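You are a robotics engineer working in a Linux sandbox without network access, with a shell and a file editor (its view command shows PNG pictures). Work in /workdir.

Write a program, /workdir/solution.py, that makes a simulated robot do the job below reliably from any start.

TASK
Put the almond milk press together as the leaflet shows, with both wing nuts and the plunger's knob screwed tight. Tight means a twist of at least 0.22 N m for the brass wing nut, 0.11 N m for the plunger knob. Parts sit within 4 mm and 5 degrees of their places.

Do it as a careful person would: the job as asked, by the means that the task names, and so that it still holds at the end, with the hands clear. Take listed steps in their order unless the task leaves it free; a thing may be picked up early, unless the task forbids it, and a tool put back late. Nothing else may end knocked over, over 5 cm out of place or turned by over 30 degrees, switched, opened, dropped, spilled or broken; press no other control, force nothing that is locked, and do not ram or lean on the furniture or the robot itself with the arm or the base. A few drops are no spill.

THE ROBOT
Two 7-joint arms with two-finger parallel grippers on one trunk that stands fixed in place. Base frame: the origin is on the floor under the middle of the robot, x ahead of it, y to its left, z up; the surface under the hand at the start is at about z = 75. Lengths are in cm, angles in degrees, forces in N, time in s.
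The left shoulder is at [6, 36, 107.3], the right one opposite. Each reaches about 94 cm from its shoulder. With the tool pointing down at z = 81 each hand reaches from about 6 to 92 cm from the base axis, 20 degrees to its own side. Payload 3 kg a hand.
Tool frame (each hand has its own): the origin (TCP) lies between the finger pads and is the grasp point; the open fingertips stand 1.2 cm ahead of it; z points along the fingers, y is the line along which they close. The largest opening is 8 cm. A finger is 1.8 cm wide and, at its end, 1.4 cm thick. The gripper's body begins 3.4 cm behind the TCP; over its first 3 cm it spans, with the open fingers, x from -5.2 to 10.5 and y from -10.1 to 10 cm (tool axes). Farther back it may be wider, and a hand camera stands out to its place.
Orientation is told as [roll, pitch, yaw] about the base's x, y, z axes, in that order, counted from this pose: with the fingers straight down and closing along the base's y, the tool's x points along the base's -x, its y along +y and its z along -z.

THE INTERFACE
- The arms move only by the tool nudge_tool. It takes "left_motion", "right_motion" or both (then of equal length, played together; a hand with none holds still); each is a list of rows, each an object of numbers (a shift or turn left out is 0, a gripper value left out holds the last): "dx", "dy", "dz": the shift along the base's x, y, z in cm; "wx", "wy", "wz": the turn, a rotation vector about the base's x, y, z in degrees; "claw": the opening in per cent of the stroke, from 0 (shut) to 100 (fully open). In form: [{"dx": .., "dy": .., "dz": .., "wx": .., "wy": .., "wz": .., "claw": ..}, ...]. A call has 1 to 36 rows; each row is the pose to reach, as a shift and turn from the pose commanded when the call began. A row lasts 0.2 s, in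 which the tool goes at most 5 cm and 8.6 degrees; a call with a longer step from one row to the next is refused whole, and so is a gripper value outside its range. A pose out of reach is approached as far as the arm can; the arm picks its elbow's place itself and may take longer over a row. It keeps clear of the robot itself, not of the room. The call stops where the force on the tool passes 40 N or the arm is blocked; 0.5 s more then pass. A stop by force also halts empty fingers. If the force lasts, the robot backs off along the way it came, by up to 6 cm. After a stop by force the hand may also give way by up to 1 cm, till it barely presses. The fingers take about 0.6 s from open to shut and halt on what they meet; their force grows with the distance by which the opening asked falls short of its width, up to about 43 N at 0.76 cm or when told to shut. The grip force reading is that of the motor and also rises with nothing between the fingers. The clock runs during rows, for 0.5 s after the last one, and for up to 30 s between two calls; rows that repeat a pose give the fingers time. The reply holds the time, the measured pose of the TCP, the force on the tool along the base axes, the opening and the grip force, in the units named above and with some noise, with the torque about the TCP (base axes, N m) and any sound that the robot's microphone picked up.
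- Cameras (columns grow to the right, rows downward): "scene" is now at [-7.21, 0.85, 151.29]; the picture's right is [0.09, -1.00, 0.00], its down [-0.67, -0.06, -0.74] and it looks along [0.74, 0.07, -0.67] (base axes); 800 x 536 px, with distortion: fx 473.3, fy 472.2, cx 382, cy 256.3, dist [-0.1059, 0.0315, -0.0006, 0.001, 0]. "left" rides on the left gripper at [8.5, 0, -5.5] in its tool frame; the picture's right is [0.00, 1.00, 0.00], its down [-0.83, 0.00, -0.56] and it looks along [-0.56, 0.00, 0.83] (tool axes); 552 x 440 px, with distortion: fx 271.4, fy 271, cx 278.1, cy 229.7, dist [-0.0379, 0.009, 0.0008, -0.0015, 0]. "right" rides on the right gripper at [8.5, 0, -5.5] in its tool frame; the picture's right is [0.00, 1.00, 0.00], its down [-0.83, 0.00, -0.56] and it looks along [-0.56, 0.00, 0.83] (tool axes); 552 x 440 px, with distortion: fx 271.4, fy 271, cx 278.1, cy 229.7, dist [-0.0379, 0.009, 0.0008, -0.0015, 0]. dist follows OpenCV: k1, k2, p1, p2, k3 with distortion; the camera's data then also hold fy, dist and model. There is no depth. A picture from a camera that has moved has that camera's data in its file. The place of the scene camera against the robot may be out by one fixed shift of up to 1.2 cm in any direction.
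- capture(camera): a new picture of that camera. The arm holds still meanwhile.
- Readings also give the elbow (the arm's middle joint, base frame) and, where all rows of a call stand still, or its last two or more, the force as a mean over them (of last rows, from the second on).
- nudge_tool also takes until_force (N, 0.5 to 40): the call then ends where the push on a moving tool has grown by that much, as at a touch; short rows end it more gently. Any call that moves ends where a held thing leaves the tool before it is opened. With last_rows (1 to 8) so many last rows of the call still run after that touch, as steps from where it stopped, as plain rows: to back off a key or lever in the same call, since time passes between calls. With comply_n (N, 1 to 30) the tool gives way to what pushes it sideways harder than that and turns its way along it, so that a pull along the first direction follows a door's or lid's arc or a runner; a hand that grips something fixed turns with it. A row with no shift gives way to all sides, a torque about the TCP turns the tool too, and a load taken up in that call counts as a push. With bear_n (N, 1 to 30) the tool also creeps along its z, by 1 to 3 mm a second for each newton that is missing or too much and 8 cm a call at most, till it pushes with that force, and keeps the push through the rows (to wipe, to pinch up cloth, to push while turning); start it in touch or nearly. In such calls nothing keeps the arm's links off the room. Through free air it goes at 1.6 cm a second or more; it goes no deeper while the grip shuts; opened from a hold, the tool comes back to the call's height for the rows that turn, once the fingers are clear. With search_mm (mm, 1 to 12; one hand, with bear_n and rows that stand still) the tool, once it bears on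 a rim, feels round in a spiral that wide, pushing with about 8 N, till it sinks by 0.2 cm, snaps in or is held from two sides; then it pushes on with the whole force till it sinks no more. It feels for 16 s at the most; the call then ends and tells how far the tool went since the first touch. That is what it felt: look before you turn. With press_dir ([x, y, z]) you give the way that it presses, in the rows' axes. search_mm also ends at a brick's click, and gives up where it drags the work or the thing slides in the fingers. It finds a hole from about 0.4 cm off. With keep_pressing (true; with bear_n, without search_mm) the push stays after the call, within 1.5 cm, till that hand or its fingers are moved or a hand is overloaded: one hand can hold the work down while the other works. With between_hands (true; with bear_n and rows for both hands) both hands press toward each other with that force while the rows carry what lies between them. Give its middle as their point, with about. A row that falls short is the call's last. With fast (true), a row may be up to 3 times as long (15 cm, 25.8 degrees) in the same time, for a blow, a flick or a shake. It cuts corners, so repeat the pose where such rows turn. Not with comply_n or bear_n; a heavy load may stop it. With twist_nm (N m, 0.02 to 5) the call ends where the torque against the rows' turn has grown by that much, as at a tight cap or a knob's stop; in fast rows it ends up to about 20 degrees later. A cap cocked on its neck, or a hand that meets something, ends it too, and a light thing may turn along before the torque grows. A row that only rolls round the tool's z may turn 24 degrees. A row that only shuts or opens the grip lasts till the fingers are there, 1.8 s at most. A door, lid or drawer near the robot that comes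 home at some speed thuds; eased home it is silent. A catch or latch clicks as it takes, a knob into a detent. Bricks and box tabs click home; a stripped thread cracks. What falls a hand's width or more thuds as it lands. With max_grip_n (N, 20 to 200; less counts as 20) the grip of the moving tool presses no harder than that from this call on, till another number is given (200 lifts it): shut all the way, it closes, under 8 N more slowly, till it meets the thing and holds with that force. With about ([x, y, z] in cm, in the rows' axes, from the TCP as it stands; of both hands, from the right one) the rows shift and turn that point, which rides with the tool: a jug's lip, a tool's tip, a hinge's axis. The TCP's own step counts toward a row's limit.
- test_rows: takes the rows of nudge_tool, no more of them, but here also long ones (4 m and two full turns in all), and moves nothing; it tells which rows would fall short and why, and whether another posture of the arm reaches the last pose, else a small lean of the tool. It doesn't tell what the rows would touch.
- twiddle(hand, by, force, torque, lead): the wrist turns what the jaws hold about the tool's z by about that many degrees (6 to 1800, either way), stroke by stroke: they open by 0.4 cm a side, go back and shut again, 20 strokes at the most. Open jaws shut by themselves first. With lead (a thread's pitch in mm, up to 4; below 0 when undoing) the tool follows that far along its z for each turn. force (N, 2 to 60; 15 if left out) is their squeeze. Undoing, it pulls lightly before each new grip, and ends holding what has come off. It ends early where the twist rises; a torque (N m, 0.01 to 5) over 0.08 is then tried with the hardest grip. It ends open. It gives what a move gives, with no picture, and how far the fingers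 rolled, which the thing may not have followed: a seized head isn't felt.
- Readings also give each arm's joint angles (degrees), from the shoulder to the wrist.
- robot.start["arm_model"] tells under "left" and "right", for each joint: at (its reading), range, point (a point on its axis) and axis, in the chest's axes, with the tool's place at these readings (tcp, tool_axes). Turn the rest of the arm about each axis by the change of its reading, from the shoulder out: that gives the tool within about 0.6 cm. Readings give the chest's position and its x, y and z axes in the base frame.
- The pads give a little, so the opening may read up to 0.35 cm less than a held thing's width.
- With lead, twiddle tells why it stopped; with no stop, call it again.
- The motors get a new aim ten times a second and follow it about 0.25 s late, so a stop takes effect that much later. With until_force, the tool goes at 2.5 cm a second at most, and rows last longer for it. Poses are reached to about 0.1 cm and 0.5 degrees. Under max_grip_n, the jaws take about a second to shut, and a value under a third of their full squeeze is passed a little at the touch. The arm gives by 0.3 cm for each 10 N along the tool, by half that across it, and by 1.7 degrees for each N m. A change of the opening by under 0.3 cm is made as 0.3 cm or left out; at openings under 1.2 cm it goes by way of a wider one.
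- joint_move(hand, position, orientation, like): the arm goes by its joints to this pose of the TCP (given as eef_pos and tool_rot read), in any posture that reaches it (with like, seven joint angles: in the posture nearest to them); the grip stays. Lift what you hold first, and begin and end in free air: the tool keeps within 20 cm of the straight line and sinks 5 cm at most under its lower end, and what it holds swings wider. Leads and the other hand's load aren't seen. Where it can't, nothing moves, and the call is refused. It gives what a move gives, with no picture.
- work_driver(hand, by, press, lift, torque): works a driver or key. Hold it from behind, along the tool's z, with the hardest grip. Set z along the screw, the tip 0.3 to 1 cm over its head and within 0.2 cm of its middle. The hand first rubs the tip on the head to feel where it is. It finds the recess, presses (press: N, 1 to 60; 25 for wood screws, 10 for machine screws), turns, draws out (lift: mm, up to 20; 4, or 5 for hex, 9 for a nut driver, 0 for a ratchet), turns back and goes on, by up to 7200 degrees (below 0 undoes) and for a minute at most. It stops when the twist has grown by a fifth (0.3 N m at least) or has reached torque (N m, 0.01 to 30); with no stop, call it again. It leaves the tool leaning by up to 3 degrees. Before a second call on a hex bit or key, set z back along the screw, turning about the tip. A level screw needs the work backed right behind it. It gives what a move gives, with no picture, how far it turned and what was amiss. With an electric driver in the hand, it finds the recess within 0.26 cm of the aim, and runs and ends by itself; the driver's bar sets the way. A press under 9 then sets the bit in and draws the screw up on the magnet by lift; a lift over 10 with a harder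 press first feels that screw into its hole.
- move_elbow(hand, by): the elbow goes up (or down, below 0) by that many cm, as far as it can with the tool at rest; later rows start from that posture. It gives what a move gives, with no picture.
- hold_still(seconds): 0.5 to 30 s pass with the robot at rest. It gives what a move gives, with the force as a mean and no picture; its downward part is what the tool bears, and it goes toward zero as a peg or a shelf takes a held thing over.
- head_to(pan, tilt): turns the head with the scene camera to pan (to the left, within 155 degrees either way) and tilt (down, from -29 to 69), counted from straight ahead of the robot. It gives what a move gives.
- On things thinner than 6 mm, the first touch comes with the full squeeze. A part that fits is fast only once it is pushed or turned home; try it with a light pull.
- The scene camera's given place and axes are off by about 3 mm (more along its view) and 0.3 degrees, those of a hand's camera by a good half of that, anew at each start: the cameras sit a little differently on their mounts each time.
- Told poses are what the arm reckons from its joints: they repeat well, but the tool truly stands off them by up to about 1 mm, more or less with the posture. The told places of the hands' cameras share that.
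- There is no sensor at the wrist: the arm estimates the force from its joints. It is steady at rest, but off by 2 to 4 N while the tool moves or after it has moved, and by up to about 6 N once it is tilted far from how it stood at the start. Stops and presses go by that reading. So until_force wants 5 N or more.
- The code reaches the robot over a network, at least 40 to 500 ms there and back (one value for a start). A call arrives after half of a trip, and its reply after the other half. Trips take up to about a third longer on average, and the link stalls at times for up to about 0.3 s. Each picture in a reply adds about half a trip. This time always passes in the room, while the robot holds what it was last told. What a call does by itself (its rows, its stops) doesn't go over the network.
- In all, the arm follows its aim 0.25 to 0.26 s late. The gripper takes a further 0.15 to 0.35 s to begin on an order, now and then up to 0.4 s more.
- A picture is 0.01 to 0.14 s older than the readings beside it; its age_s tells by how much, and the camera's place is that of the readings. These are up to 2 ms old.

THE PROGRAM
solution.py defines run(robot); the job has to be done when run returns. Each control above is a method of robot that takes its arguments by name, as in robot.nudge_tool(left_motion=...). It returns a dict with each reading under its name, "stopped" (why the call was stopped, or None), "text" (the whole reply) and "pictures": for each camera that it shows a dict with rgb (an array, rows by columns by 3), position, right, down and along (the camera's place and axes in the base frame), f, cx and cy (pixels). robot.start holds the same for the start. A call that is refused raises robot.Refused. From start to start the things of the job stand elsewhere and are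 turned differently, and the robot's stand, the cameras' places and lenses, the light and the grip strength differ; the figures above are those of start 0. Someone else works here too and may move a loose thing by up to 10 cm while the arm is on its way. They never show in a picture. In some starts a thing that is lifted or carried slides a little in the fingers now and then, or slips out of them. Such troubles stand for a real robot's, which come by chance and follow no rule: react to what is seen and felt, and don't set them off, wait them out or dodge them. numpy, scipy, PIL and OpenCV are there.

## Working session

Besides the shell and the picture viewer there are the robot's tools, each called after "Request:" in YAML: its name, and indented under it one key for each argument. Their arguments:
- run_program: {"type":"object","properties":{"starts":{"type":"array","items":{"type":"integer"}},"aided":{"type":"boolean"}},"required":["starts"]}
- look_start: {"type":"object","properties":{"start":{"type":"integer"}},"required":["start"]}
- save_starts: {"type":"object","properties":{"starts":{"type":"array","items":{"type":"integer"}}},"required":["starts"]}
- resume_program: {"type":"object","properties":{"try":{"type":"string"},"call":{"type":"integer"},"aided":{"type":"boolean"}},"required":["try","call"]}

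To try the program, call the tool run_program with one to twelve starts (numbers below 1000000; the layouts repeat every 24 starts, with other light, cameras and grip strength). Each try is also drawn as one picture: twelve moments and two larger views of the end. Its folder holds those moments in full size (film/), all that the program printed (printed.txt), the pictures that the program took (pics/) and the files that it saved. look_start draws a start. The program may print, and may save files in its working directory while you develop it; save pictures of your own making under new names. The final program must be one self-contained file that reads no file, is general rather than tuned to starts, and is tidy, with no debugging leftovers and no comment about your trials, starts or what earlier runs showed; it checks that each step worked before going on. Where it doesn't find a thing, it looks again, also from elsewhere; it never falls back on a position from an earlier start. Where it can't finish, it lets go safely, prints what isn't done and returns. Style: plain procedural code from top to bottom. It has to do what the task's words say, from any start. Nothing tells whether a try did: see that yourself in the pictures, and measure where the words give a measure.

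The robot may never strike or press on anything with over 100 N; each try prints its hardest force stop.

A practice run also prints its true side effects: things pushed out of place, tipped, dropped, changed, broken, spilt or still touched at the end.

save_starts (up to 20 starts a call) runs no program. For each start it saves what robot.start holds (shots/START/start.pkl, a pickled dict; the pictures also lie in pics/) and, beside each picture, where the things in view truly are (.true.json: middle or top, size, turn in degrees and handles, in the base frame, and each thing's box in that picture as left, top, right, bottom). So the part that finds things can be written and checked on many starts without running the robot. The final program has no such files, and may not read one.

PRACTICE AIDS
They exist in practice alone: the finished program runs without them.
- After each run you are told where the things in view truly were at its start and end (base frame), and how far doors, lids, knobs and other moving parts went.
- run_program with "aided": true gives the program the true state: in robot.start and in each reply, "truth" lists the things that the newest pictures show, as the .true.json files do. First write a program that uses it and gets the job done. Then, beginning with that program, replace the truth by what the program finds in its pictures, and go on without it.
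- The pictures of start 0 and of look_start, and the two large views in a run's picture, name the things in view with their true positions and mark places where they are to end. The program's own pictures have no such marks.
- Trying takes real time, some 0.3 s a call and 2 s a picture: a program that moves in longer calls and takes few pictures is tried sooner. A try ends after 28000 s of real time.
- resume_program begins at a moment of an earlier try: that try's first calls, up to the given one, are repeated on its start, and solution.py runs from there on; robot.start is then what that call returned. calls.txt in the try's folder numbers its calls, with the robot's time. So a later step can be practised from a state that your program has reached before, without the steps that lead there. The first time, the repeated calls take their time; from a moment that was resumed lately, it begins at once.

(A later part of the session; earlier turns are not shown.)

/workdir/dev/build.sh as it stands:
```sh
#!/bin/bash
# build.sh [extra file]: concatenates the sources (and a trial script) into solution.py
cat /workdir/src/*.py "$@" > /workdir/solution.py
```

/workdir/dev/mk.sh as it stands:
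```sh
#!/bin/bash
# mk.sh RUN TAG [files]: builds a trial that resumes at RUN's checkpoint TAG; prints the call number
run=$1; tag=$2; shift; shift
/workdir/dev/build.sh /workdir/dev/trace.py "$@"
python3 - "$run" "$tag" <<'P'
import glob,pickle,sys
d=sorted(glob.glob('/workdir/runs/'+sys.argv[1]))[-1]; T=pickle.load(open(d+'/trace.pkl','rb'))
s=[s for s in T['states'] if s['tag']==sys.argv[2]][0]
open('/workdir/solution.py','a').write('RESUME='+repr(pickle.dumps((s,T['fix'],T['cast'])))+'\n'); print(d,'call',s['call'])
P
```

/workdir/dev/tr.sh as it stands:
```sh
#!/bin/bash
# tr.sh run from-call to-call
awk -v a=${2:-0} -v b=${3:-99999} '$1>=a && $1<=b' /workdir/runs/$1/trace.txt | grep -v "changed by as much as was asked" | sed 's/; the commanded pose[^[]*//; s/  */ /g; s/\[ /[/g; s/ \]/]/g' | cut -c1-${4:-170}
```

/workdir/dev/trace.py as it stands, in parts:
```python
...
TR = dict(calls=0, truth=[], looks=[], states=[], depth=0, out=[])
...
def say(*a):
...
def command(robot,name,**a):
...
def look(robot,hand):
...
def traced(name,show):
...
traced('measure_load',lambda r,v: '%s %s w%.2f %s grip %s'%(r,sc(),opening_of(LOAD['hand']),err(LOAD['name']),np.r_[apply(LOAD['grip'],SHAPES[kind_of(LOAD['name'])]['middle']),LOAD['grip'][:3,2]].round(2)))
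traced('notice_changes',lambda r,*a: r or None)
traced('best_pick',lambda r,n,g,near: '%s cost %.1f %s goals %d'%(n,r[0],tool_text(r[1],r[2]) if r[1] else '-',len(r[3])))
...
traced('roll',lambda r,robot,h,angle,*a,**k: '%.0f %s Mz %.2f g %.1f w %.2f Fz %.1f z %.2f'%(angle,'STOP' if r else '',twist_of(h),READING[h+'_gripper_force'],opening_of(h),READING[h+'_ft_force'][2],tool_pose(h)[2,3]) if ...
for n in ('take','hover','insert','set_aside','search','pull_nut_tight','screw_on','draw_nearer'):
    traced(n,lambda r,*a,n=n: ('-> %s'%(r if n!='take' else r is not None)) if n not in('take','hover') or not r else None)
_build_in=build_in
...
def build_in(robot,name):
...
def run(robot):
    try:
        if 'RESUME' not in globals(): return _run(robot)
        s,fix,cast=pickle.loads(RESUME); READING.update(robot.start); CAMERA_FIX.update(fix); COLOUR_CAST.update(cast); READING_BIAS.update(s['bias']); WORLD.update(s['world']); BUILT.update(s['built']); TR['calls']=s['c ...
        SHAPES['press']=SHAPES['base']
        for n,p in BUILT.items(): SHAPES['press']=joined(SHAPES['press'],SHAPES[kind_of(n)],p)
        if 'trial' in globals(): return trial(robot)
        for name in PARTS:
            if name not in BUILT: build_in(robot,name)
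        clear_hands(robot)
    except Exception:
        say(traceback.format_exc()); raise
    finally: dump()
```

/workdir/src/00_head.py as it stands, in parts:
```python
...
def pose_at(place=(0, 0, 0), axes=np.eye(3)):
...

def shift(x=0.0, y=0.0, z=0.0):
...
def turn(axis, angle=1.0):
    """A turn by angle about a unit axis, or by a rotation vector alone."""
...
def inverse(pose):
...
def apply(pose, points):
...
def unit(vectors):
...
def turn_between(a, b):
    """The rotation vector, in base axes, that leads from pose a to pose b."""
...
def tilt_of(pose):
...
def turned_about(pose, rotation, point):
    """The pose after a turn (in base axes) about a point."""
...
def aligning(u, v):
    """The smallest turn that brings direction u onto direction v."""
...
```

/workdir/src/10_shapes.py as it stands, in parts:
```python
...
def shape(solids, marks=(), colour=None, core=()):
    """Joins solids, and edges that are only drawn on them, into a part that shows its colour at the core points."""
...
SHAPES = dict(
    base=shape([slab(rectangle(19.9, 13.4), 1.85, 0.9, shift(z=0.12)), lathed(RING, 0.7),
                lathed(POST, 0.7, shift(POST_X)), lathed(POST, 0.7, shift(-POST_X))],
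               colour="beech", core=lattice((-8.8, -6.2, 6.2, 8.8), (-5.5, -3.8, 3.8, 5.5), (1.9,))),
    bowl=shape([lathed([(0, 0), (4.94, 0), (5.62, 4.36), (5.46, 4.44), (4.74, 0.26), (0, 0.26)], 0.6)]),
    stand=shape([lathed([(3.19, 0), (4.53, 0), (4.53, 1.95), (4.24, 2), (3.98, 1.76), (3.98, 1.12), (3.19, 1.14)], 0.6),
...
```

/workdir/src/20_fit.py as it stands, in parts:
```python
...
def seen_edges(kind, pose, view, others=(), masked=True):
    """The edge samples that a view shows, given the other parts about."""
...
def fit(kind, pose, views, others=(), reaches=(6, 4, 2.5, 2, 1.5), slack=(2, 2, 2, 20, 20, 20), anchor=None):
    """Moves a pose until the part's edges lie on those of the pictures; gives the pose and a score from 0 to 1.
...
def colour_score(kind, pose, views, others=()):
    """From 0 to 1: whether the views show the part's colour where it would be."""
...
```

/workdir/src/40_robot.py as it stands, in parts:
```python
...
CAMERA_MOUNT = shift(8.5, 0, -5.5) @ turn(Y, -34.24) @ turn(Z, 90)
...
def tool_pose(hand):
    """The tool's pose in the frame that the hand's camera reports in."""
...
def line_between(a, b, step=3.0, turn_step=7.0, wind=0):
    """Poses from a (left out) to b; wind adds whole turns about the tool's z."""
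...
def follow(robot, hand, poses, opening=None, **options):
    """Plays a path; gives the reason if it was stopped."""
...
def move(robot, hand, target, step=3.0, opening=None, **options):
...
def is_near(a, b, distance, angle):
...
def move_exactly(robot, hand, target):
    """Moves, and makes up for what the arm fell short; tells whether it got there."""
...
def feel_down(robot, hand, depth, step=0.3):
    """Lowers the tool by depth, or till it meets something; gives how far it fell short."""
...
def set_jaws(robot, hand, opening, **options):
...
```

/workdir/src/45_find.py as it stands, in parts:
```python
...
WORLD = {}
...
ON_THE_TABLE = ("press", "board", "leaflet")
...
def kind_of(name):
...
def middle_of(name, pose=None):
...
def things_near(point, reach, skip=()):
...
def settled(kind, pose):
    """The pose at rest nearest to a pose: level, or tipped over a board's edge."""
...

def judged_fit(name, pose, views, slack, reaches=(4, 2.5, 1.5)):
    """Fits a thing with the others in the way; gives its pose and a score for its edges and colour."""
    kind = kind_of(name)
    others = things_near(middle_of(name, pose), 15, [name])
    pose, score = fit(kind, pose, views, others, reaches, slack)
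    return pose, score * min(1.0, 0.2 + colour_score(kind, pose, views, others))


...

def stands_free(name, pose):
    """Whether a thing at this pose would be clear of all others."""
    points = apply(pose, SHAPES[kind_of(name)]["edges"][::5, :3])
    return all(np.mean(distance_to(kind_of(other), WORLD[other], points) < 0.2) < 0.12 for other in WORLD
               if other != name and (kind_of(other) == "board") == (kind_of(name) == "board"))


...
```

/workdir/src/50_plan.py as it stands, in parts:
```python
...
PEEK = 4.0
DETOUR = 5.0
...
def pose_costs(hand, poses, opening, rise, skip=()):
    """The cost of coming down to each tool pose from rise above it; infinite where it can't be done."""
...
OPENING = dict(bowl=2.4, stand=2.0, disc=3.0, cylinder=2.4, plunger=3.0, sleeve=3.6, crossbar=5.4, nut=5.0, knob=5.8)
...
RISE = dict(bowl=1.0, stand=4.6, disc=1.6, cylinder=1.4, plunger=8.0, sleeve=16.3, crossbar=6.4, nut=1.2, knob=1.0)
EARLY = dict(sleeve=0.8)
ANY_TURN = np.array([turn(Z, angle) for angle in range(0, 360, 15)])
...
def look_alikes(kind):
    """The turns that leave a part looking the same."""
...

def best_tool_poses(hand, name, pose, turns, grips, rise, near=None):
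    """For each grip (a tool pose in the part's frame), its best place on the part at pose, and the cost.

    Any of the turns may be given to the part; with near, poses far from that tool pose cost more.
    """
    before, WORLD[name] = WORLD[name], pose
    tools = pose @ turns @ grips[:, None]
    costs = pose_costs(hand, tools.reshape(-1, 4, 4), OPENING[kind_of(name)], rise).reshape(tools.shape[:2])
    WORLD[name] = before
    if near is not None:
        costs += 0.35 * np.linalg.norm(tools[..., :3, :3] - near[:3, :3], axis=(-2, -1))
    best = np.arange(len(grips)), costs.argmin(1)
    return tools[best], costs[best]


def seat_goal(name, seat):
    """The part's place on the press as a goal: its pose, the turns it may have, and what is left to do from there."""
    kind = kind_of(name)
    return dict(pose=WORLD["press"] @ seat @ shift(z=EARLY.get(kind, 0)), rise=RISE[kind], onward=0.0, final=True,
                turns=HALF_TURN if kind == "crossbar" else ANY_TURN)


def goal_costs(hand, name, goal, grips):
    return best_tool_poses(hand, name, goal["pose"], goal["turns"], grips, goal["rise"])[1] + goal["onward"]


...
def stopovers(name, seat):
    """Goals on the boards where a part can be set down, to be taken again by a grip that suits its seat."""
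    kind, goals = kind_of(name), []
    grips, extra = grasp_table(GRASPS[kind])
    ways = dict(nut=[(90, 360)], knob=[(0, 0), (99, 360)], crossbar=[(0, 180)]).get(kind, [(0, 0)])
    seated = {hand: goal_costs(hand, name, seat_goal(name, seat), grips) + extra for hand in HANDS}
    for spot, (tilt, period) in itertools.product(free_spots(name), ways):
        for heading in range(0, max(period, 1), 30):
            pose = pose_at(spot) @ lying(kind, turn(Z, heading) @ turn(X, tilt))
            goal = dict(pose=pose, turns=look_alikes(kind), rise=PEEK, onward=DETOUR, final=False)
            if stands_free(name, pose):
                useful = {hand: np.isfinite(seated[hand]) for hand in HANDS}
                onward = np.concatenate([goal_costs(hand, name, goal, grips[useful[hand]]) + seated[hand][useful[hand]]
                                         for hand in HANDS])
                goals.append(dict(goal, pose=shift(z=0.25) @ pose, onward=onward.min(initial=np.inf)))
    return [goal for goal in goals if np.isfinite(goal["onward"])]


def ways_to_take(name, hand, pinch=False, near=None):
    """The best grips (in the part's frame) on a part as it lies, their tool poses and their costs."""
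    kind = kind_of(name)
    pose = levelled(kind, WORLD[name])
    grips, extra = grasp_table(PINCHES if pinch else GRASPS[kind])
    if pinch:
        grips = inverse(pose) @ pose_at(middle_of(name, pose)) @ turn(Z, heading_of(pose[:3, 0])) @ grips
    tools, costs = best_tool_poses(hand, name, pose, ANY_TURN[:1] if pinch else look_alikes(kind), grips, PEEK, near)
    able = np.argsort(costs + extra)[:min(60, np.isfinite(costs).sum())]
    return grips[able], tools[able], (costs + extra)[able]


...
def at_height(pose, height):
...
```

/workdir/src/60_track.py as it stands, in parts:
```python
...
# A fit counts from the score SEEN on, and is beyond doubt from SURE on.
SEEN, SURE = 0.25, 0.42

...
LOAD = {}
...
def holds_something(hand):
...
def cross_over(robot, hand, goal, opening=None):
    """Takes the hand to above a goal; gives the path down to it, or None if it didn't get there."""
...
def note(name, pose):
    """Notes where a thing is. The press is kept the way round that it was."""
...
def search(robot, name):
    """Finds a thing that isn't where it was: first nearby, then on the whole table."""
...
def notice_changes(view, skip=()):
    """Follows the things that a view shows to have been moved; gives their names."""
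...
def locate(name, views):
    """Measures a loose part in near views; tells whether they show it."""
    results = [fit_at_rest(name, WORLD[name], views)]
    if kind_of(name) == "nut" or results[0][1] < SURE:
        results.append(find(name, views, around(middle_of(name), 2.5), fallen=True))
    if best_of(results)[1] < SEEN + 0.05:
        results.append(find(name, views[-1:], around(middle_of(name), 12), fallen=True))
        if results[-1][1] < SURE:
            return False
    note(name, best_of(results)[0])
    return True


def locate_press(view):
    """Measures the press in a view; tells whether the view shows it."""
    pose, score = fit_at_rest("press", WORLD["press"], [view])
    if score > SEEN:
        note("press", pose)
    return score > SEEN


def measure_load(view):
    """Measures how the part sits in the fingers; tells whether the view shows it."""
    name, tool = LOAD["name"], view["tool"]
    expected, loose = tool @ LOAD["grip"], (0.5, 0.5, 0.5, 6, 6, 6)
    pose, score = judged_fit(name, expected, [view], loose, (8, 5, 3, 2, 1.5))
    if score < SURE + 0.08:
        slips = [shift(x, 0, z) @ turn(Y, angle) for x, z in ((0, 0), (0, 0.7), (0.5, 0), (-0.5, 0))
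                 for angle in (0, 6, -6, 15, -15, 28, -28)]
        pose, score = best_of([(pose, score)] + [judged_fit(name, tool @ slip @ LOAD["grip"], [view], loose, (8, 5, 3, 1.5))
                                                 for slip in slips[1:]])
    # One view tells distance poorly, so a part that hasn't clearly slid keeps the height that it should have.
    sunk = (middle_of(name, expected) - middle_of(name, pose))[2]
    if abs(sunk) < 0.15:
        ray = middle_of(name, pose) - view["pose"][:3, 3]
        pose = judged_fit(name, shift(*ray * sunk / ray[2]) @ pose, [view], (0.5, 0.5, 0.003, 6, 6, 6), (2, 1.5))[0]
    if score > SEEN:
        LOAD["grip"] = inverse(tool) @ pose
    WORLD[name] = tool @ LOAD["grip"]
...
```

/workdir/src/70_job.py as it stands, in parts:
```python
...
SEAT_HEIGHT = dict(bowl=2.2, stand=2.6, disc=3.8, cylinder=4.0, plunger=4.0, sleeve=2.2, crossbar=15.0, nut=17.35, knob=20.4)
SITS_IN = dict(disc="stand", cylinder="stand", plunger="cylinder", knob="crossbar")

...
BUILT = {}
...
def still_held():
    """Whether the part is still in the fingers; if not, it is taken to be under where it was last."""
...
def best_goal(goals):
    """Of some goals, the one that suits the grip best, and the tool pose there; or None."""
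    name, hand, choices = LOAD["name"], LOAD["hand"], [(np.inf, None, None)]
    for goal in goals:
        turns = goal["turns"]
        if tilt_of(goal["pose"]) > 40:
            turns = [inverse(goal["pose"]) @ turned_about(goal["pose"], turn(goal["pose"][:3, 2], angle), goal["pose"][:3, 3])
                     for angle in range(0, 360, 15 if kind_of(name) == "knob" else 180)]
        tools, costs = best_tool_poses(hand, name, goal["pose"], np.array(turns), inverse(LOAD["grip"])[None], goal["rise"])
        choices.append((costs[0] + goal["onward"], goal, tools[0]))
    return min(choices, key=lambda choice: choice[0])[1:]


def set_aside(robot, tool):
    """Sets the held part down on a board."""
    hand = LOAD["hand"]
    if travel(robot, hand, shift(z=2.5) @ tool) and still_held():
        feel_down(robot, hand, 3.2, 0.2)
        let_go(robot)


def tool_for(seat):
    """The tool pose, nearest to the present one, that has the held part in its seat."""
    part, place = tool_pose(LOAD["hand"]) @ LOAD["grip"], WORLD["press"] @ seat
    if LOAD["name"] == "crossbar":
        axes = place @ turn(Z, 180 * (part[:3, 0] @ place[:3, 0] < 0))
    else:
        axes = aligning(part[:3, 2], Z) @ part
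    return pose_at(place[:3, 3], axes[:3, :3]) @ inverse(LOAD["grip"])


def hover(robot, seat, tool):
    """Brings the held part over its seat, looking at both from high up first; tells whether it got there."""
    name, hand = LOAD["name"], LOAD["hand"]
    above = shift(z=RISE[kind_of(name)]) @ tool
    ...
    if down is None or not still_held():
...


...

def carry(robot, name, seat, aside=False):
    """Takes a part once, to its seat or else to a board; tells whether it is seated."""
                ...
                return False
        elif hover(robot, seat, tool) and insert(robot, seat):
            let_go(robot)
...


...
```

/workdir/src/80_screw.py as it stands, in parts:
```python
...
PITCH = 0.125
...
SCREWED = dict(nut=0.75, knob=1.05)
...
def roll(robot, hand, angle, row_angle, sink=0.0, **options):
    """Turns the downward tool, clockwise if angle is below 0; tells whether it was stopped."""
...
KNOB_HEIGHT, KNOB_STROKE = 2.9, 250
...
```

```bash
cd /workdir && python3 - <<'E'
def sub(p,a,b,n=1):
    s=open(p).read(); assert s.count(a)>=1,(p,a); open(p,'w').write(s.replace(a,b) if n==0 else s.replace(a,b,n))
def between(p,a,b,new):
    s=open(p).read(); i=s.index(a); j=s.index(b,i) if b else len(s); open(p,'w').write(s[:i]+new+s[j:])
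between('src/45_find.py','def judged_fit','def stands_free','''def fit_among(name, pose, views, slack, reaches=(4, 2.5, 1.5)):
    """Fits a thing with the others in the way; gives its pose and its score."""
    return fit(kind_of(name), pose, views, things_near(middle_of(name, pose), 15, [name]), reaches, slack)


def best_of(results):
    return max(results, key=lambda result: result[1])


def fit_at_rest(name, pose, views):
    """Fits a thing that lies on the table or a board, or on the edge of one; a wrong colour lowers its score."""
    kind = kind_of(name)
    if kind in ON_THE_TABLE:
        return fit_among(name, pose, views, (0.5, 0.5, 0.003, 0.02, 0.02, 3), (6, 4, 2.5, 1.5))
    if kind == "nut":
        pose, score = fit_among(name, pose, views, (1, 1, 0.08, 10, 10, 20), (4, 2.5, 2, 1.5))
    else:
        pose, score = fit_among(name, pose, views, (1, 1, 0.03, 2, 2, 20))
        rest = settled(kind, pose)
        if np.linalg.norm(turn_between(rest, pose)) > 2.5 or abs(rest[2, 3] - pose[2, 3]) > 0.1:
            pose, score = best_of([(pose, score), fit_among(name, rest, views, (1, 1, 0.03, 2, 2, 20))])
    others = things_near(middle_of(name, pose), 15, [name])
    return pose, score * min(1.0, 0.4 + colour_score(kind, pose, views, others))


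''')
between('src/60_track.py','def locate_press',None,'''def locate_press(view):
    """Measures the press in a view; tells whether the view agrees with where it was."""
    others = things_near(middle_of("press"), 15, ["press"])
    if len(seen_edges("press", WORLD["press"], view, others)) < 100:
        return True
    pose, score = fit_at_rest("press", WORLD["press"], [view])
    if score > SEEN:
        note("press", pose)
    return score > SEEN


def measure_load(view):
    """Measures how the part sits in the fingers; tells whether the view shows it."""
    name, tool, slack = LOAD["name"], view["tool"], (0.3, 0.3, 0.3, 5, 5, 5)
    pose, score = fit_among(name, tool @ LOAD["grip"], [view], slack, (8, 5, 3, 2, 1.5))
    if score < 0.6:
        slips = [shift(x, 0, z) @ turn(Y, angle) for x, z in ((0, 0), (0, 0.7), (0.5, 0), (-0.5, 0))
                 for angle in (0, 6, -6, 15, -15, 28, -28)]
        slid = best_of([fit_among(name, tool @ slip @ LOAD["grip"], [view], slack, (8, 5, 3, 1.5)) for slip in slips[1:]])
        pose, score = slid if slid[1] > score + 0.05 else (pose, score)
    if score > SEEN:
        LOAD["grip"] = inverse(tool) @ pose
    WORLD[name] = tool @ LOAD["grip"]
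    return score > SEEN
''')
sub('src/60_track.py','SEEN, SURE = 0.25, 0.42','SEEN, SURE = 0.3, 0.45')
sub('src/60_track.py','< SEEN + 0.05:','< SURE - 0.08:')
for p in ('src/70_job.py','src/80_screw.py','dev/trace.py'): sub(p,'judged_fit','fit_among',0)
between('src/50_plan.py','def best_tool_poses','def seat_goal','''def sight_costs(tools, height):
    """The cost of the hand's camera seeing the spot under the tool, at a height, from low down or at its picture's edge."""
    cameras = tools @ CAMERA_MOUNT
    rays = unit(tools[..., :3, 3] * (1, 1, 0) + height * Z - cameras[..., :3, 3])
    aside = np.degrees(np.arccos(np.sum(rays * cameras[..., :3, 2], -1)))
    low = 35 + np.degrees(np.arcsin(rays[..., 2]))
    costs = (np.maximum(aside - 22, 0) / 5) ** 2 + (np.maximum(low, 0) / 10) ** 2
    return np.where(costs < 9, costs, np.inf)


def best_tool_poses(hand, name, goal, grips, near=None):
    """For each grip (a tool pose in the part's frame), its best place on the part at a goal, and the cost.

    A goal has the part's pose, the turns that may be given to it, the height to come down from, the cost of what is
    left to do, and whether it is final. With near, poses far from that tool pose cost more.
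    """
    tools = goal["pose"] @ goal["turns"] @ grips[:, None]
    costs = goal["onward"] + (sight_costs(tools, goal["pose"][2, 3]) if goal["final"] else np.zeros(tools.shape[:2]))
    before, WORLD[name] = WORLD[name], goal["pose"]
    costs[np.isfinite(costs)] += pose_costs(hand, tools[np.isfinite(costs)], OPENING[kind_of(name)], goal["rise"])
    WORLD[name] = before
    if near is not None:
        costs += 0.35 * np.linalg.norm(tools[..., :3, :3] - near[:3, :3], axis=(-2, -1))
    best = np.arange(len(grips)), costs.argmin(1)
    return tools[best], costs[best]


def resting_goal(pose, turns, onward=0.0):
    return dict(pose=pose, turns=turns, rise=PEEK, onward=onward, final=False)


''')
sub('src/50_plan.py','''    """The part's place on the press as a goal: its pose, the turns it may have, and what is left to do from there."""
''','')
sub('src/50_plan.py','''best_tool_poses(hand, name, goal["pose"], goal["turns"], grips, goal["rise"])[1] + goal["onward"]''','''best_tool_poses(hand, name, goal, grips)[1]''')
sub('src/50_plan.py','''goal = dict(pose=pose, turns=look_alikes(kind), rise=PEEK, onward=DETOUR, final=False)''','''goal = resting_goal(pose, look_alikes(kind), DETOUR)''')
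sub('src/50_plan.py','pose=shift(z=0.25) @ pose','pose=shift(z=0.6) @ pose')
sub('src/50_plan.py','''best_tool_poses(hand, name, pose, ANY_TURN[:1] if pinch else look_alikes(kind), grips, PEEK, near)''','''best_tool_poses(hand, name, resting_goal(pose, ANY_TURN[:1] if pinch else look_alikes(kind)), grips, near)''')
sub('src/70_job.py','''best_tool_poses(hand, name, goal["pose"], np.array(turns), inverse(LOAD["grip"])[None], goal["rise"])
        choices.append((costs[0] + goal["onward"], goal, tools[0]))''','''best_tool_poses(hand, name, dict(goal, turns=np.array(turns)), inverse(LOAD["grip"])[None])
        choices.append((costs[0], goal, tools[0]))''')
sub('src/70_job.py','feel_down(robot, hand, 3.2, 0.2)','feel_down(robot, hand, 3.6, 0.2)')
between('src/70_job.py','def hover','def carry','''def measure_rod(view):
    """Notes where the tip of the plunger's rod stands in the frame of the press."""
    expected = WORLD["press"] @ shift(*BUILT.get("crossbar", BUILT["plunger"])[:2, 3], ROD_TOP)
    load = [(kind_of(LOAD["name"]), WORLD[LOAD["name"]])]
    pose, score = fit("tip", expected, [view], load, (5, 3, 2, 1.5), (0.2, 0.2, 0.003, 0.02, 0.02, 0.02))
    LOAD["rod"] = apply(inverse(WORLD["press"]), (pose if score > SURE else expected)[:3, 3]) * (1, 1, 0)


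def hover(robot, seat, tool):
    """Brings the held part over its seat, looking at both from high up first; tells whether it got there."""
    name, hand = LOAD["name"], LOAD["hand"]
    above = shift(z=RISE[kind_of(name)]) @ tool
    # The crossbar would hide the press from the camera, so it stops beside it.
    beside = 8 * np.copysign(1, -tool[0, 1]) * tool[:3, 1] * (name == "crossbar")
    down = cross_over(robot, hand, shift(*(beside + 2 * Z)) @ above)
    if down is None or not still_held():
        return False
    view = look(robot, hand)
    measure_load(view)
    if notice_changes(view, [name]):
        return False
    if not locate_press(view):
        search(robot, "press")
        return False
    if name in ("crossbar", "knob"):
        measure_rod(view)
    target = shift(z=RISE[kind_of(name)]) @ tool_for(seat)
    if not is_near(target, above, 1.5, 8):
        return False
    stopped = follow(robot, hand, line_between(tool_pose(hand), shift(z=0.8) @ target, 2.0))
    return not stopped and feel_down(robot, hand, 0.8) < 0.3 and still_held()


def line_up(robot, seat):
    """Lines the hovering part up by sight; tells whether that worked."""
    name, hand = LOAD["name"], LOAD["hand"]
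    for _ in range(3):
        view = look(robot, hand)
        if not measure_load(view):
            return False
        if name != "crossbar":
            locate_press(view)
        target = shift(z=RISE[kind_of(name)]) @ tool_for(seat)
        if not move_exactly(robot, hand, target):
            return False
        if is_near(view["tool"], target, 0.5, 3):
            return True
    return False


def insert(robot, seat):
    """Lowers the lined-up part, feeling for the way in where it catches; tells whether it is to be let go."""
    name, hand = LOAD["name"], LOAD["hand"]
    kind, start = kind_of(name), tool_pose(hand)
    floor = start[2, 3] - RISE[kind]
    # The crossbar takes the rod first, and then draws it over till the posts line up too.
    if name == "crossbar" and feel_down(robot, hand, 2.8) < 0.2:
        LOAD.pop("rod")
        move(robot, hand, at_height(tool_for(seat), tool_pose(hand)[2, 3]), 0.2)
    for searches_left in range(3 if name == "crossbar" else 1, -1, -1):
        feel_down(robot, hand, tool_pose(hand)[2, 3] - floor + 0.4, 0.3 if RISE[kind] < 5 else 0.45)
        if tool_pose(hand)[2, 3] - floor < STOPS_SHORT.get(kind, 0.5) or not holds_something(hand):
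            return True
        if searches_left:
            command(robot, "nudge_tool", **{hand + "_motion": [{"dx": 0}] * 3}, bear_n=10, search_mm=2, press_dir=[0, 0, -1])
    # A part that won't come off again is better let go and looked at than pulled.
    return bool(move(robot, hand, at_height(tool_pose(hand), start[2, 3] + 1), 0.4, until_force=9))


def check_seated(robot, hand, name, seat):
    """Looks at a part that was just let go; tells whether it sits in its place."""
    view = look(robot, hand)
    place = WORLD["press"] @ seat
    upright = pose_at(place[:3, 3], (aligning(WORLD[name][:3, 2], Z) @ WORLD[name])[:3, :3])
    WORLD[name] = upright
    locate_press(view)
    pose, score = fit_among(name, upright, [view], (0.5, 0.5, 0.02, 3, 3, 10), (6, 4, 2.5, 1.5))
    if score < SURE:
        perched = best_of([fit_among(name, shift(z=0.5) @ upright @ turn(Z, heading) @ turn(X, tilt), [view],
                                     (0.5, 0.5, 0.3, 8, 8, 20), (8, 5, 3, 1.5))
                           for tilt in (0, 10) for heading in range(0, 360, 45)])
        pose, score = perched if perched[1] > score + 0.1 else (pose, score)
    WORLD[name] = pose
    off = np.linalg.norm(pose[:3, 3] - apply(WORLD["press"], seat[:3, 3]))
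    return score > SEEN and off < 0.4 and tilt_of(pose) < (10 if kind_of(name) in SCREWED else 4)


''')
sub('src/70_job.py','''    """The tool pose, nearest to the present one, that has the held part in its seat."""
    part, place = tool_pose(LOAD["hand"]) @ LOAD["grip"], WORLD["press"] @ seat
''','''    """The tool pose, nearest to the present one, that has the held part in its seat, or on the rod if that was measured."""
    if "rod" in LOAD:
        seat = pose_at(LOAD["rod"] + seat[2, 3] * Z)
    part = tool_pose(LOAD["hand"]) @ LOAD["grip"]
    place = WORLD["press"] @ seat @ shift(z=EARLY.get(kind_of(LOAD["name"]), 0))
''')
sub('src/70_job.py','elif hover(robot, seat, tool) and insert(robot, seat):','elif hover(robot, seat, tool) and line_up(robot, seat) and insert(robot, seat):')
sub('src/70_job.py','''SITS_IN = ''','''ROD_TOP = 20.75

# How far above that height a part may seem to stop and still be down; where it catches it stops higher.
STOPS_SHORT = dict(disc=0.3, cylinder=0.3, nut=0.33, knob=0.25)
SITS_IN = ''')
sub('dev/trace.py',"'hover','insert',","'hover','line_up','insert',")
sub('dev/trace.py',"n not in('take','hover')","n not in('take','hover','line_up')")
sub('dev/trace.py',"        SHAPES['press']=SHAPES['base']\n","        SHAPES['press']=SHAPES['base']; WORLD['press'][2,3]=75\n")
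sub('dev/trace.py',"traced('notice_changes'","traced('measure_rod',lambda r,v: LOAD['rod'].round(2))\ntraced('notice_changes'")
E
cat dev/t6.py dev/t8.py
```

```text
from lib import *
SHAPES['press']=SHAPES['base']; res={}
for d in sorted(glob.glob('../runs/016*'))[int(sys.argv[1]):int(sys.argv[2])]:
    L=load_run(d); T=truths(L); V=[e['view'] for e in L]; WORLD.clear(); out=[]; t0=time.time()
    for name in ('press','leaflet','board 1','board 2','sleeve 1','sleeve 2','crossbar','bowl','cylinder','plunger','stand','disc','knob','nut 1','nut 2'):
        k=kind_of(name)
        if k=='press': area=((50,-30),(90,25))
        else:
            c=WORLD['press'][:3,3]
            area=around(c+(20,0,0),8.5) if k=='leaflet' else around(c+(0,30 if name[-1]=='1' else -30,0),8.5) if k=='board' else around(c-(2,0,0),(23,66))
        p,sc=find(name,V,area)
        if p is None: out.append(name+' NONE'); continue
        WORLD[name]=p; c=middle_of(name)
        if k=='leaflet': out.append('leaflet %.2f %s %.0f'%(sc,(p[:2,3]-WORLD['press'][:2,3]).round(1),heading_of(p[:3,0]))); continue
        t=min((t for t in T if t['kind']==k.replace('press','base')),key=lambda t:np.linalg.norm(c[:2]-t['centre'][:2]))
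        e=np.linalg.norm((c-t['centre'])[:2 if k=='board' else 3]); per={'press':180,'board':90,'stand':180,'crossbar':180,'nut':180}.get(k)
        dy=(heading_of(p[:3,0])-t['yaw']+per/2)%per-per/2 if per else 0; dt=tilt_of(p)-t['tilt']
        out.append('%s %.2f%s'%(name[:3]+name[-1]*name[-1].isdigit(),sc,' !!e%.1f y%.0f t%.0f/%d'%(e,dy,dt,t['tilt']) if e>.4 or abs(dy)>4 or abs(dt)>4 else ''))
    print(d[-8:],'%.0fs'%(time.time()-t0),'; '.join(out),flush=True); pickle.dump(dict(WORLD),open('/tmp/world_%s.pkl'%d.split('start')[1],'wb'))
from lib import *
SEAT=dict(bowl=2.2,stand=2.6,disc=3.8,cylinder=4,plunger=4,sleeve=2.2,crossbar=15,nut=17.35,knob=20.4)
for s in sys.argv[1:]:
    WORLD.clear(); WORLD.update(pickle.load(open('/tmp/world_%s.pkl'%s,'rb'))); SHAPES['press']=SHAPES['base']; out=[]
    for name in ('bowl','stand','disc','cylinder','plunger','sleeve 1','sleeve 2','crossbar','nut 1','nut 2','knob'):
        k=kind_of(name); x=0; t0=time.time()
        if k in('sleeve','nut'):
            left=WORLD[name][1,3]>WORLD[k+' 2'][1,3] if name[-1]=='1' else not left
            x=POST_X*np.sign(WORLD['press'][1,0])*(1 if left else -1)
        seat=shift(x,0,SEAT[k]); goals=[seat_goal(name,seat)]
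        c,h,t,_=best_pick(name,goals,{}); tag=''
        if c>DETOUR+4:
            st=stopovers(name,seat); c2,h,t,sv=best_pick(name,goals+st,{}); tag=" via(%d,%s) %.1f"%(len(st),sv[0]["final"],c2)
        out.append('%s %s %.1f%s%s%s'%(name[:3],(h or '-')[0],c,tag,' sl%.0f'%(180-tilt_of(t)) if h and tilt_of(t)<165 else '',' (%.0fs)'%(time.time()-t0) if time.time()-t0>3 else ''))
        SHAPES['press']=joined(SHAPES['press'],SHAPES[k],seat); del WORLD[name]
    P=WORLD['press']
    st=[min(strain(h,np.array([pose_at(apply(P,p))@turn(Z,a)@DOWN for a in range(0,360,30)])).min() for h in HANDS) for p in((POST_X,0,23),(-POST_X,0,23),(0,0,27))]
    print(s,'; '.join(out),'| screw',np.round(st,2),flush=True)
```

```bash
cd /workdir && cat > dev/x4.py <<'E'
def turn_knob(robot, hand, name, middle):
    roll(robot, hand, KNOB_STROKE / 2, 22)
    start = turned_about(middle, turn(Z, KNOB_STROKE / 2), middle[:3, 3])
    if not move_exactly(robot, hand, start) or feel_down(robot, hand, PEEK, 0.5) > 0.3:
        return False
    height = tool_pose(hand)[2, 3]
    for stroke in range(17):
        set_jaws(robot, hand, 0)
        roll(robot, hand, -10, 5, bear_n=25, keep_pressing=True)
        if stroke in (2, 14, 16):
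            for i in range(10): roll(robot, hand, -3, 3, bear_n=25, keep_pressing=True)
            roll(robot, hand, 40-KNOB_STROKE, 12, bear_n=25, keep_pressing=True)
        else:
            roll(robot, hand, 10-KNOB_STROKE, 12, bear_n=25, keep_pressing=True)
        set_jaws(robot, hand, 5.4)
        height -= PITCH * KNOB_STROKE / 360 * (stroke < 11)
        roll(robot, hand, KNOB_STROKE, 23, tool_pose(hand)[2, 3] - height)
        if stroke in (8, 12, 16):
            look(robot, hand); say([ (t['name'],t['centre'],t['yaw']) for t in TR['truth'] if 'plunger' in t['name']])
    return True
def trial(robot):
    build_in(robot,'knob')
E
dev/mk.sh 017_start6 "nut 1" dev/x4.py; grep -c . runs/017_start6/calls.txt; cd dev && (python3 t6.py 0 6 > /tmp/a.txt 2>&1 &) ; sleep 1
```

```text
/workdir/runs/017_start6 call 213
274
```

Request:
resume_program:
  try: "017_start6"
  call: 213
  aided: true

```text
start 6: the program crashed; ended at 593 s after 121 calls; force stops 0; side effects: none; picture: runs/018_start6/film.png
truly, at the start (base frame, cm): press base middle [70.0, 0.0, 84.0], turned -90.0 degrees; milk bowl middle [75.6, 22.7, 78.2], turned -90.0 degrees; white sieve stand middle [55.4, 4.1, 76.0], turned 122.0 degrees; sieve disc middle [56.1, -39.3, 76.8], turned 148.0 degrees; perforated cylinder middle [82.2, -10.7, 78.7], turned -5.0 degrees; plunger middle [79.4, -34.0, 84.4], turned -44.0 degrees; walnut crossbar middle [68.8, 40.5, 76.8], turned 0.0 degrees; black spacer sleeve middle [71.8, 33.0, 82.4], turned -90.0 degrees; black spacer sleeve middle [68.3, -30.0, 82.4], turned -90.0 degrees; plunger knob middle [68.5, -39.7, 77.8], turned 23.0 degrees; brass wing nut middle [52.8, 38.8, 75.7], turned -58.0 degrees; brass wing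 nut middle [51.3, -22.9, 75.8], turned -74.0 degrees; drying board middle [68.8, 29.5, 76.5], turned -90.0 degrees; drying board middle [68.8, -29.5, 76.5], turned -90.0 degrees; lid middle [98.5, 27.5, 84.9], turned -75.0 degrees; press leaflet middle [99.1, -0.5, 88.3], turned -89.0 degrees
truly, at the end (base frame, cm): press base middle [70.0, -0.3, 84.0], turned -89.0 degrees; milk bowl middle [70.1, -0.3, 79.4], turned -116.0 degrees; white sieve stand middle [70.1, -0.2, 78.6], turned 57.0 degrees; sieve disc middle [70.2, -0.2, 79.6], turned -115.0 degrees; perforated cylinder middle [70.1, -0.2, 82.7], turned 15.0 degrees; plunger middle [70.1, -0.2, 87.4], turned -125.0 degrees; walnut crossbar middle [70.1, -0.3, 90.8], turned -89.0 degrees; black spacer sleeve middle [69.8, 7.5, 83.6], turned -163.0 degrees; black spacer sleeve middle [70.1, -8.1, 83.6], turned -90.0 degrees; plunger knob middle [70.1, -0.2, 96.4], turned -113.0 degrees; brass wing nut middle [52.8, 38.8, 75.7], turned -58.0 degrees; brass wing nut middle [51.3, -22.9, 75.8], turned -74.0 degrees; press leaflet middle [99.1, -0.5, 88.3], turned -89.0 degrees; drying board middle [68.8, -29.5, 76.5], turned -90.0 degrees; drying board middle [68.8, 29.5, 76.5], turned -90.0 degrees; lid middle [98.5, 27.5, 84.9], turned -75.0 degrees
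Traceback (most recent call last):
  File "solution.py", line 1845, in run
    if 'trial' in globals(): return trial(robot)
                                    ~~~~~^^^^^^^
  File "solution.py", line 1873, in trial
    build_in(robot,'knob')
    ~~~~~~~~^^^^^^^^^^^^^^
  File "solution.py", line 1834, in build_in
    say('=====',name); checkpoint(name); _build_in(robot,name)
                                         ~~~~~~~~~^^^^^^^^^^^^
  File "solution.py", line 1550, in build_in
    if carry(robot, name, seat) and (kind not in SCREWED or screw_on(robot, name, seat)):
                                                            ~~~~~~~~^^^^^^^^^^^^^^^^^^^
  File "solution.py", line 1837, in screw_on
    checkpoint('screw '+name); return _screw_on(robot,name,seat)
                                      ~~~~~~~~~^^^^^^^^^^^^^^^^^
  File "solution.py", line 1799, in g
    try: r=f(*a,**k)
           ~^^^^^^^^
  File "solution.py", line 1710, in screw_on
    tight = (turn_nut if kind == "nut" else turn_knob)(robot, hand, name, middle)
  File "solution.py", line 1868, in turn_knob
    roll(robot, hand, KNOB_STROKE, 23, tool_pose(hand)[2, 3] - height)
    ~~~~^^^^^^^^^^^^^^^^^^^^^^^^^^^^^^^^^^^^^^^^^^^^^^^^^^^^^^^^^^^^^^
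  File "solution.py", line 1799, in g
    try: r=f(*a,**k)
           ~^^^^^^^^
  File "solution.py", line 1620, in roll
    return bool(command(robot, "nudge_tool", **{hand + "_motion": roll_rows(angle, row_angle, sink)}, **options)["stopped"])
                ~~~~~~~^^^^^^^^^^^^^^^^^^^^^^^^^^^^^^^^^^^^^^^^^^^^^^^^^^^^^^^^^^^^^^^^^^^^^^^^^^^^^^^^^^^^^^^^^
  File "solution.py", line 1783, in command
    r=_command(robot,name,**a); TR['calls']+=1
  File "solution.py", line 529, in command
    reply = getattr(robot, name)(**arguments)
Refused: row 1 steps farther than a row can; nothing moved
```

```bash
cd /workdir; dev/tr.sh 018_start6 0 9999 150 | grep -v Traceback | head -100; cat /tmp/a.txt; wc -l solution.py src/*
```

```text
 213 371.1 ===== knob
 213 371.1 best_pick knob cost 0.6 right [68.2 -39.7 78.9] slant 0 span 54 swing 0 bend 33 roll 54 goals 1
 219 385.2 locate True s0.83 knob@[68.4 -39.7 77.7] t1 e[-0.12 0.01 -0.05] T0
 219 385.2 best_pick knob cost 0.1 right [68.4 -39.7 78.9] slant 1 span 54 swing 1 bend 34 roll 51 goals 1
 225 394.9 ! right {} stopped in row 5 (right hand): the held thing left the tool[] F [0.4, -2.4, -0.1] z 82.38
 231 402.8 find knob s0.78 [68.6 -39.6 77.8] t0
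 231 402.8 search -> None
 231 402.8 best_pick knob cost 0.6 right [68.6 -39.6 78.9] slant 0 span 54 swing 0 bend 33 roll -50 goals 1
 235 411.0 locate True s0.81 knob@[68.7 -39.6 77.8] t1 e[-0.04 -0.1 -0.04] T0
 235 411.0 best_pick knob cost 0.1 right [68.7 -39.6 78.9] slant 1 span 55 swing -1 bend 34 roll -50 goals 1
 242 420.8 measure_load True s0.77 w3.80 knob@[68.7 -39.6 81.7] t3 e[-0.03 -0.04 -0.1] T0 grip [-0.04 -0. 1.19 -0.03 0.01 -1.]
 242 420.8 best_goal final True right [69.8 -0.3 98.3] slant 2 span 65 swing -0 bend 63 roll 13
 244 425.2 measure_load True s0.78 w3.80 knob@[69.9 -0.2 100.3] t0 e[-0.1 0.01 -0.03] T3 grip [-0.05 0. 1.19 -0.02 0. -1.]
 244 425.2 locate_press True s0.59 press@[69.8 -0.4 84.1] t0 e[-0.08 -0.07 0.06] T0 yaw 91.4
 244 425.2 measure_rod [0. 0. 0.]
 247 427.9 measure_load True s0.81 w3.80 knob@[69.8 -0.5 98.1] t0 e[-0.08 -0.06 -0.11] T2 grip [-0.05 -0. 1.19 -0.02 0. -1.]
 247 427.9 locate_press True s0.59 press@[69.8 -0.4 84.1] t0 e[-0.08 -0.08 0.06] T0 yaw 91.4
 251 432.5 insert -> True
 254 435.5 locate_press True s0.60 press@[69.8 -0.3 84.1] t0 e[-0.11 -0.04 0.06] T0 yaw 91.4
 254 435.5 check_seated True s0.71 knob@[69.8 -0.3 97.2] t1 e[-0.2 -0.03 -0.04] T0 off [0.02 0.02 -0.]
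 257 439.6 locate_press True s0.65 press@[69.9 -0.3 84.1] t0 e[-0.02 -0.05 0.06] T0 yaw 91.5
 257 439.6 measure_on_press True s0.63 knob@[69.9 -0.3 97.2] t1 e[-0.11 -0.05 -0.02] T0 z 95.42
 265 450.5 roll -10 Mz 0.05 g 34.8 w 3.80 Fz 15.3 z 98.31
 266 455.1 roll -240 Mz -0.19 g 34.7 w 3.78 Fz 25.6 z 97.99
 270 462.0 roll -10 Mz 0.03 g 34.9 w 3.80 Fz 17.4 z 98.06
 271 466.6 roll -240 Mz -0.14 g 35.0 w 3.82 Fz 24.9 z 97.81
 275 473.7 roll -10 Mz -0.09 g 34.2 w 3.82 Fz 16.0 z 98.12
 276 474.5 roll -3 Mz 0.00 g 35.5 w 3.82 Fz 24.5 z 98.11
 277 475.2 roll -3 Mz -0.03 g 35.4 w 3.82 Fz 24.6 z 98.09
 278 476.3 roll -3 Mz -0.11 g 35.0 w 3.82 Fz 24.8 z 98.04
 279 477.1 roll -3 Mz -0.08 g 35.3 w 3.82 Fz 24.1 z 98.03
 280 477.9 roll -3 Mz -0.08 g 35.4 w 3.82 Fz 24.3 z 98.02
 281 478.8 roll -3 Mz -0.16 g 35.0 w 3.82 Fz 23.6 z 98.00
 282 479.6 roll -3 Mz -0.08 g 34.7 w 3.82 Fz 24.2 z 97.99
 283 480.4 roll -3 Mz -0.09 g 34.8 w 3.80 Fz 26.1 z 97.99
 284 481.2 roll -3 Mz 0.02 g 34.9 w 3.80 Fz 24.7 z 97.98
 285 482.1 roll -3 Mz 0.07 g 34.8 w 3.82 Fz 23.5 z 97.97
 286 486.5 roll -210 Mz 0.11 g 34.6 w 3.82 Fz 23.6 z 97.77
 290 493.6 roll -10 Mz -0.16 g 34.8 w 3.82 Fz 15.5 z 97.94
 291 498.2 roll -240 Mz 0.13 g 34.6 w 3.82 Fz 25.3 z 97.68
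 295 505.1 roll -10 Mz -0.01 g 34.9 w 3.80 Fz 17.2 z 97.83
 296 509.7 roll -240 Mz -0.05 g 35.3 w 3.82 Fz 24.1 z 97.58
 300 516.8 roll -10 Mz -0.03 g 35.3 w 3.80 Fz 16.3 z 97.80
 301 521.4 roll -240 Mz 0.12 g 34.9 w 3.82 Fz 23.0 z 97.56
 305 528.5 roll -10 Mz 0.07 g 34.0 w 3.82 Fz 16.8 z 97.69
 306 533.1 roll -240 Mz -0.12 g 34.7 w 3.82 Fz 25.5 z 97.40
 310 540.2 roll -10 Mz 0.06 g 35.2 w 3.80 Fz 17.9 z 97.65
 311 544.8 roll -240 Mz -0.11 g 34.7 w 3.82 Fz 25.2 z 97.35
 315 551.9 roll -10 Mz -0.11 g 35.1 w 3.82 Fz 16.5 z 97.53
 316 556.5 roll -240 Mz 0.27 g 34.9 w 3.82 Fz 23.2 z 97.22
 319 560.7 [('plunger', [70.1, -0.1, 87.4], -108.0), ('plunger knob', [70.1, -0.1, 96.4], -95.0)]
 321 563.7 roll -10 Mz -0.01 g 34.9 w 3.80 Fz 15.9 z 97.44
 322 568.3 roll -240 Mz 0.20 g 35.2 w 3.82 Fz 24.3 z 97.22
 326 575.2 roll -10 Mz 0.16 g 34.5 w 3.82 Fz 16.5 z 97.35
 327 579.8 roll -240 Mz 0.33 g 34.8 w 3.82 Fz 24.6 z 97.16
 331 587.0 roll -10 Mz 0.10 g 35.1 w 3.82 Fz 15.3 z 97.27
 332 591.6 roll -240 Mz 0.33 g 34.0 w 3.78 Fz 23.3 z 96.75
6_start0 42s pre 0.69; leaflet 0.47 [19.8 -1.4] -2; boa1 0.70; boa2 0.70; sle1 0.87; sle2 0.87; cro 0.82; bow 0.60; cyl 0.53; plu 0.45 !!e0.6 y0 t-2/12; sta 0.72; dis 0.69; kno 0.77; nut1 0.44; nut2 0.35 !!e0.1 y2 t-7/88
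_start11 38s pre 0.63; leaflet 0.39 [18.8 -0.6] -2; boa1 0.75; boa2 0.69; sle1 0.89; sle2 0.76; cro 0.82; bow 0.62; cyl 0.68; plu 0.54; sta 0.72; dis 0.72; kno 0.87; nut1 0.60; nut2 0.44 !!e0.2 y-0 t9/90
_start14 40s pre 0.73; leaflet 0.44 [17.6 -0.7] 0; boa1 0.63; boa2 0.66; sle1 0.93; sle2 0.85; cro 0.54; bow 0.57; cyl 0.77; plu 0.58; sta 0.75; dis 0.76; kno 0.90; nut1 0.60; nut2 0.57
_start16 42s pre 0.72; leaflet 0.55 [18.  -0.7] -0; boa1 0.61; boa2 0.68; sle1 0.90; sle2 0.83; cro 0.71; bow 0.62; cyl 0.64; plu 0.79; sta 0.36 !!e0.6 y21 t1/0; dis 0.82; kno 0.83; nut1 0.56; nut2 0.30 !!e0.6 y37 t36/90
_start17 38s pre 0.69; leaflet 0.42 [20.  -1.3] 0; boa1 0.72; boa2 0.68; sle1 0.82; sle2 0.80; cro 0.62; bow 0.55; cyl 0.50; plu 0.68; sta 0.69; dis 0.86; kno 0.88; nut1 0.48; nut2 0.45
_start18 46s pre 0.75; leaflet 0.56 [19.7 -3.1] 3; boa1 0.68; boa2 0.62; sle1 0.86; sle2 0.85; cro 0.76; bow 0.69; cyl 0.62; plu 0.67; sta 0.78; dis 0.69; kno 0.50; nut1 0.57; nut2 0.52
  1874 solution.py
    71 src/00_head.py
   185 src/10_shapes.py
   172 src/20_fit.py
    80 src/30_arm.py
   151 src/40_robot.py
   194 src/45_find.py
   267 src/50_plan.py
   167 src/60_track.py
   312 src/70_job.py
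   118 src/80_screw.py
    45 src/90_run.py
  3636 total
```

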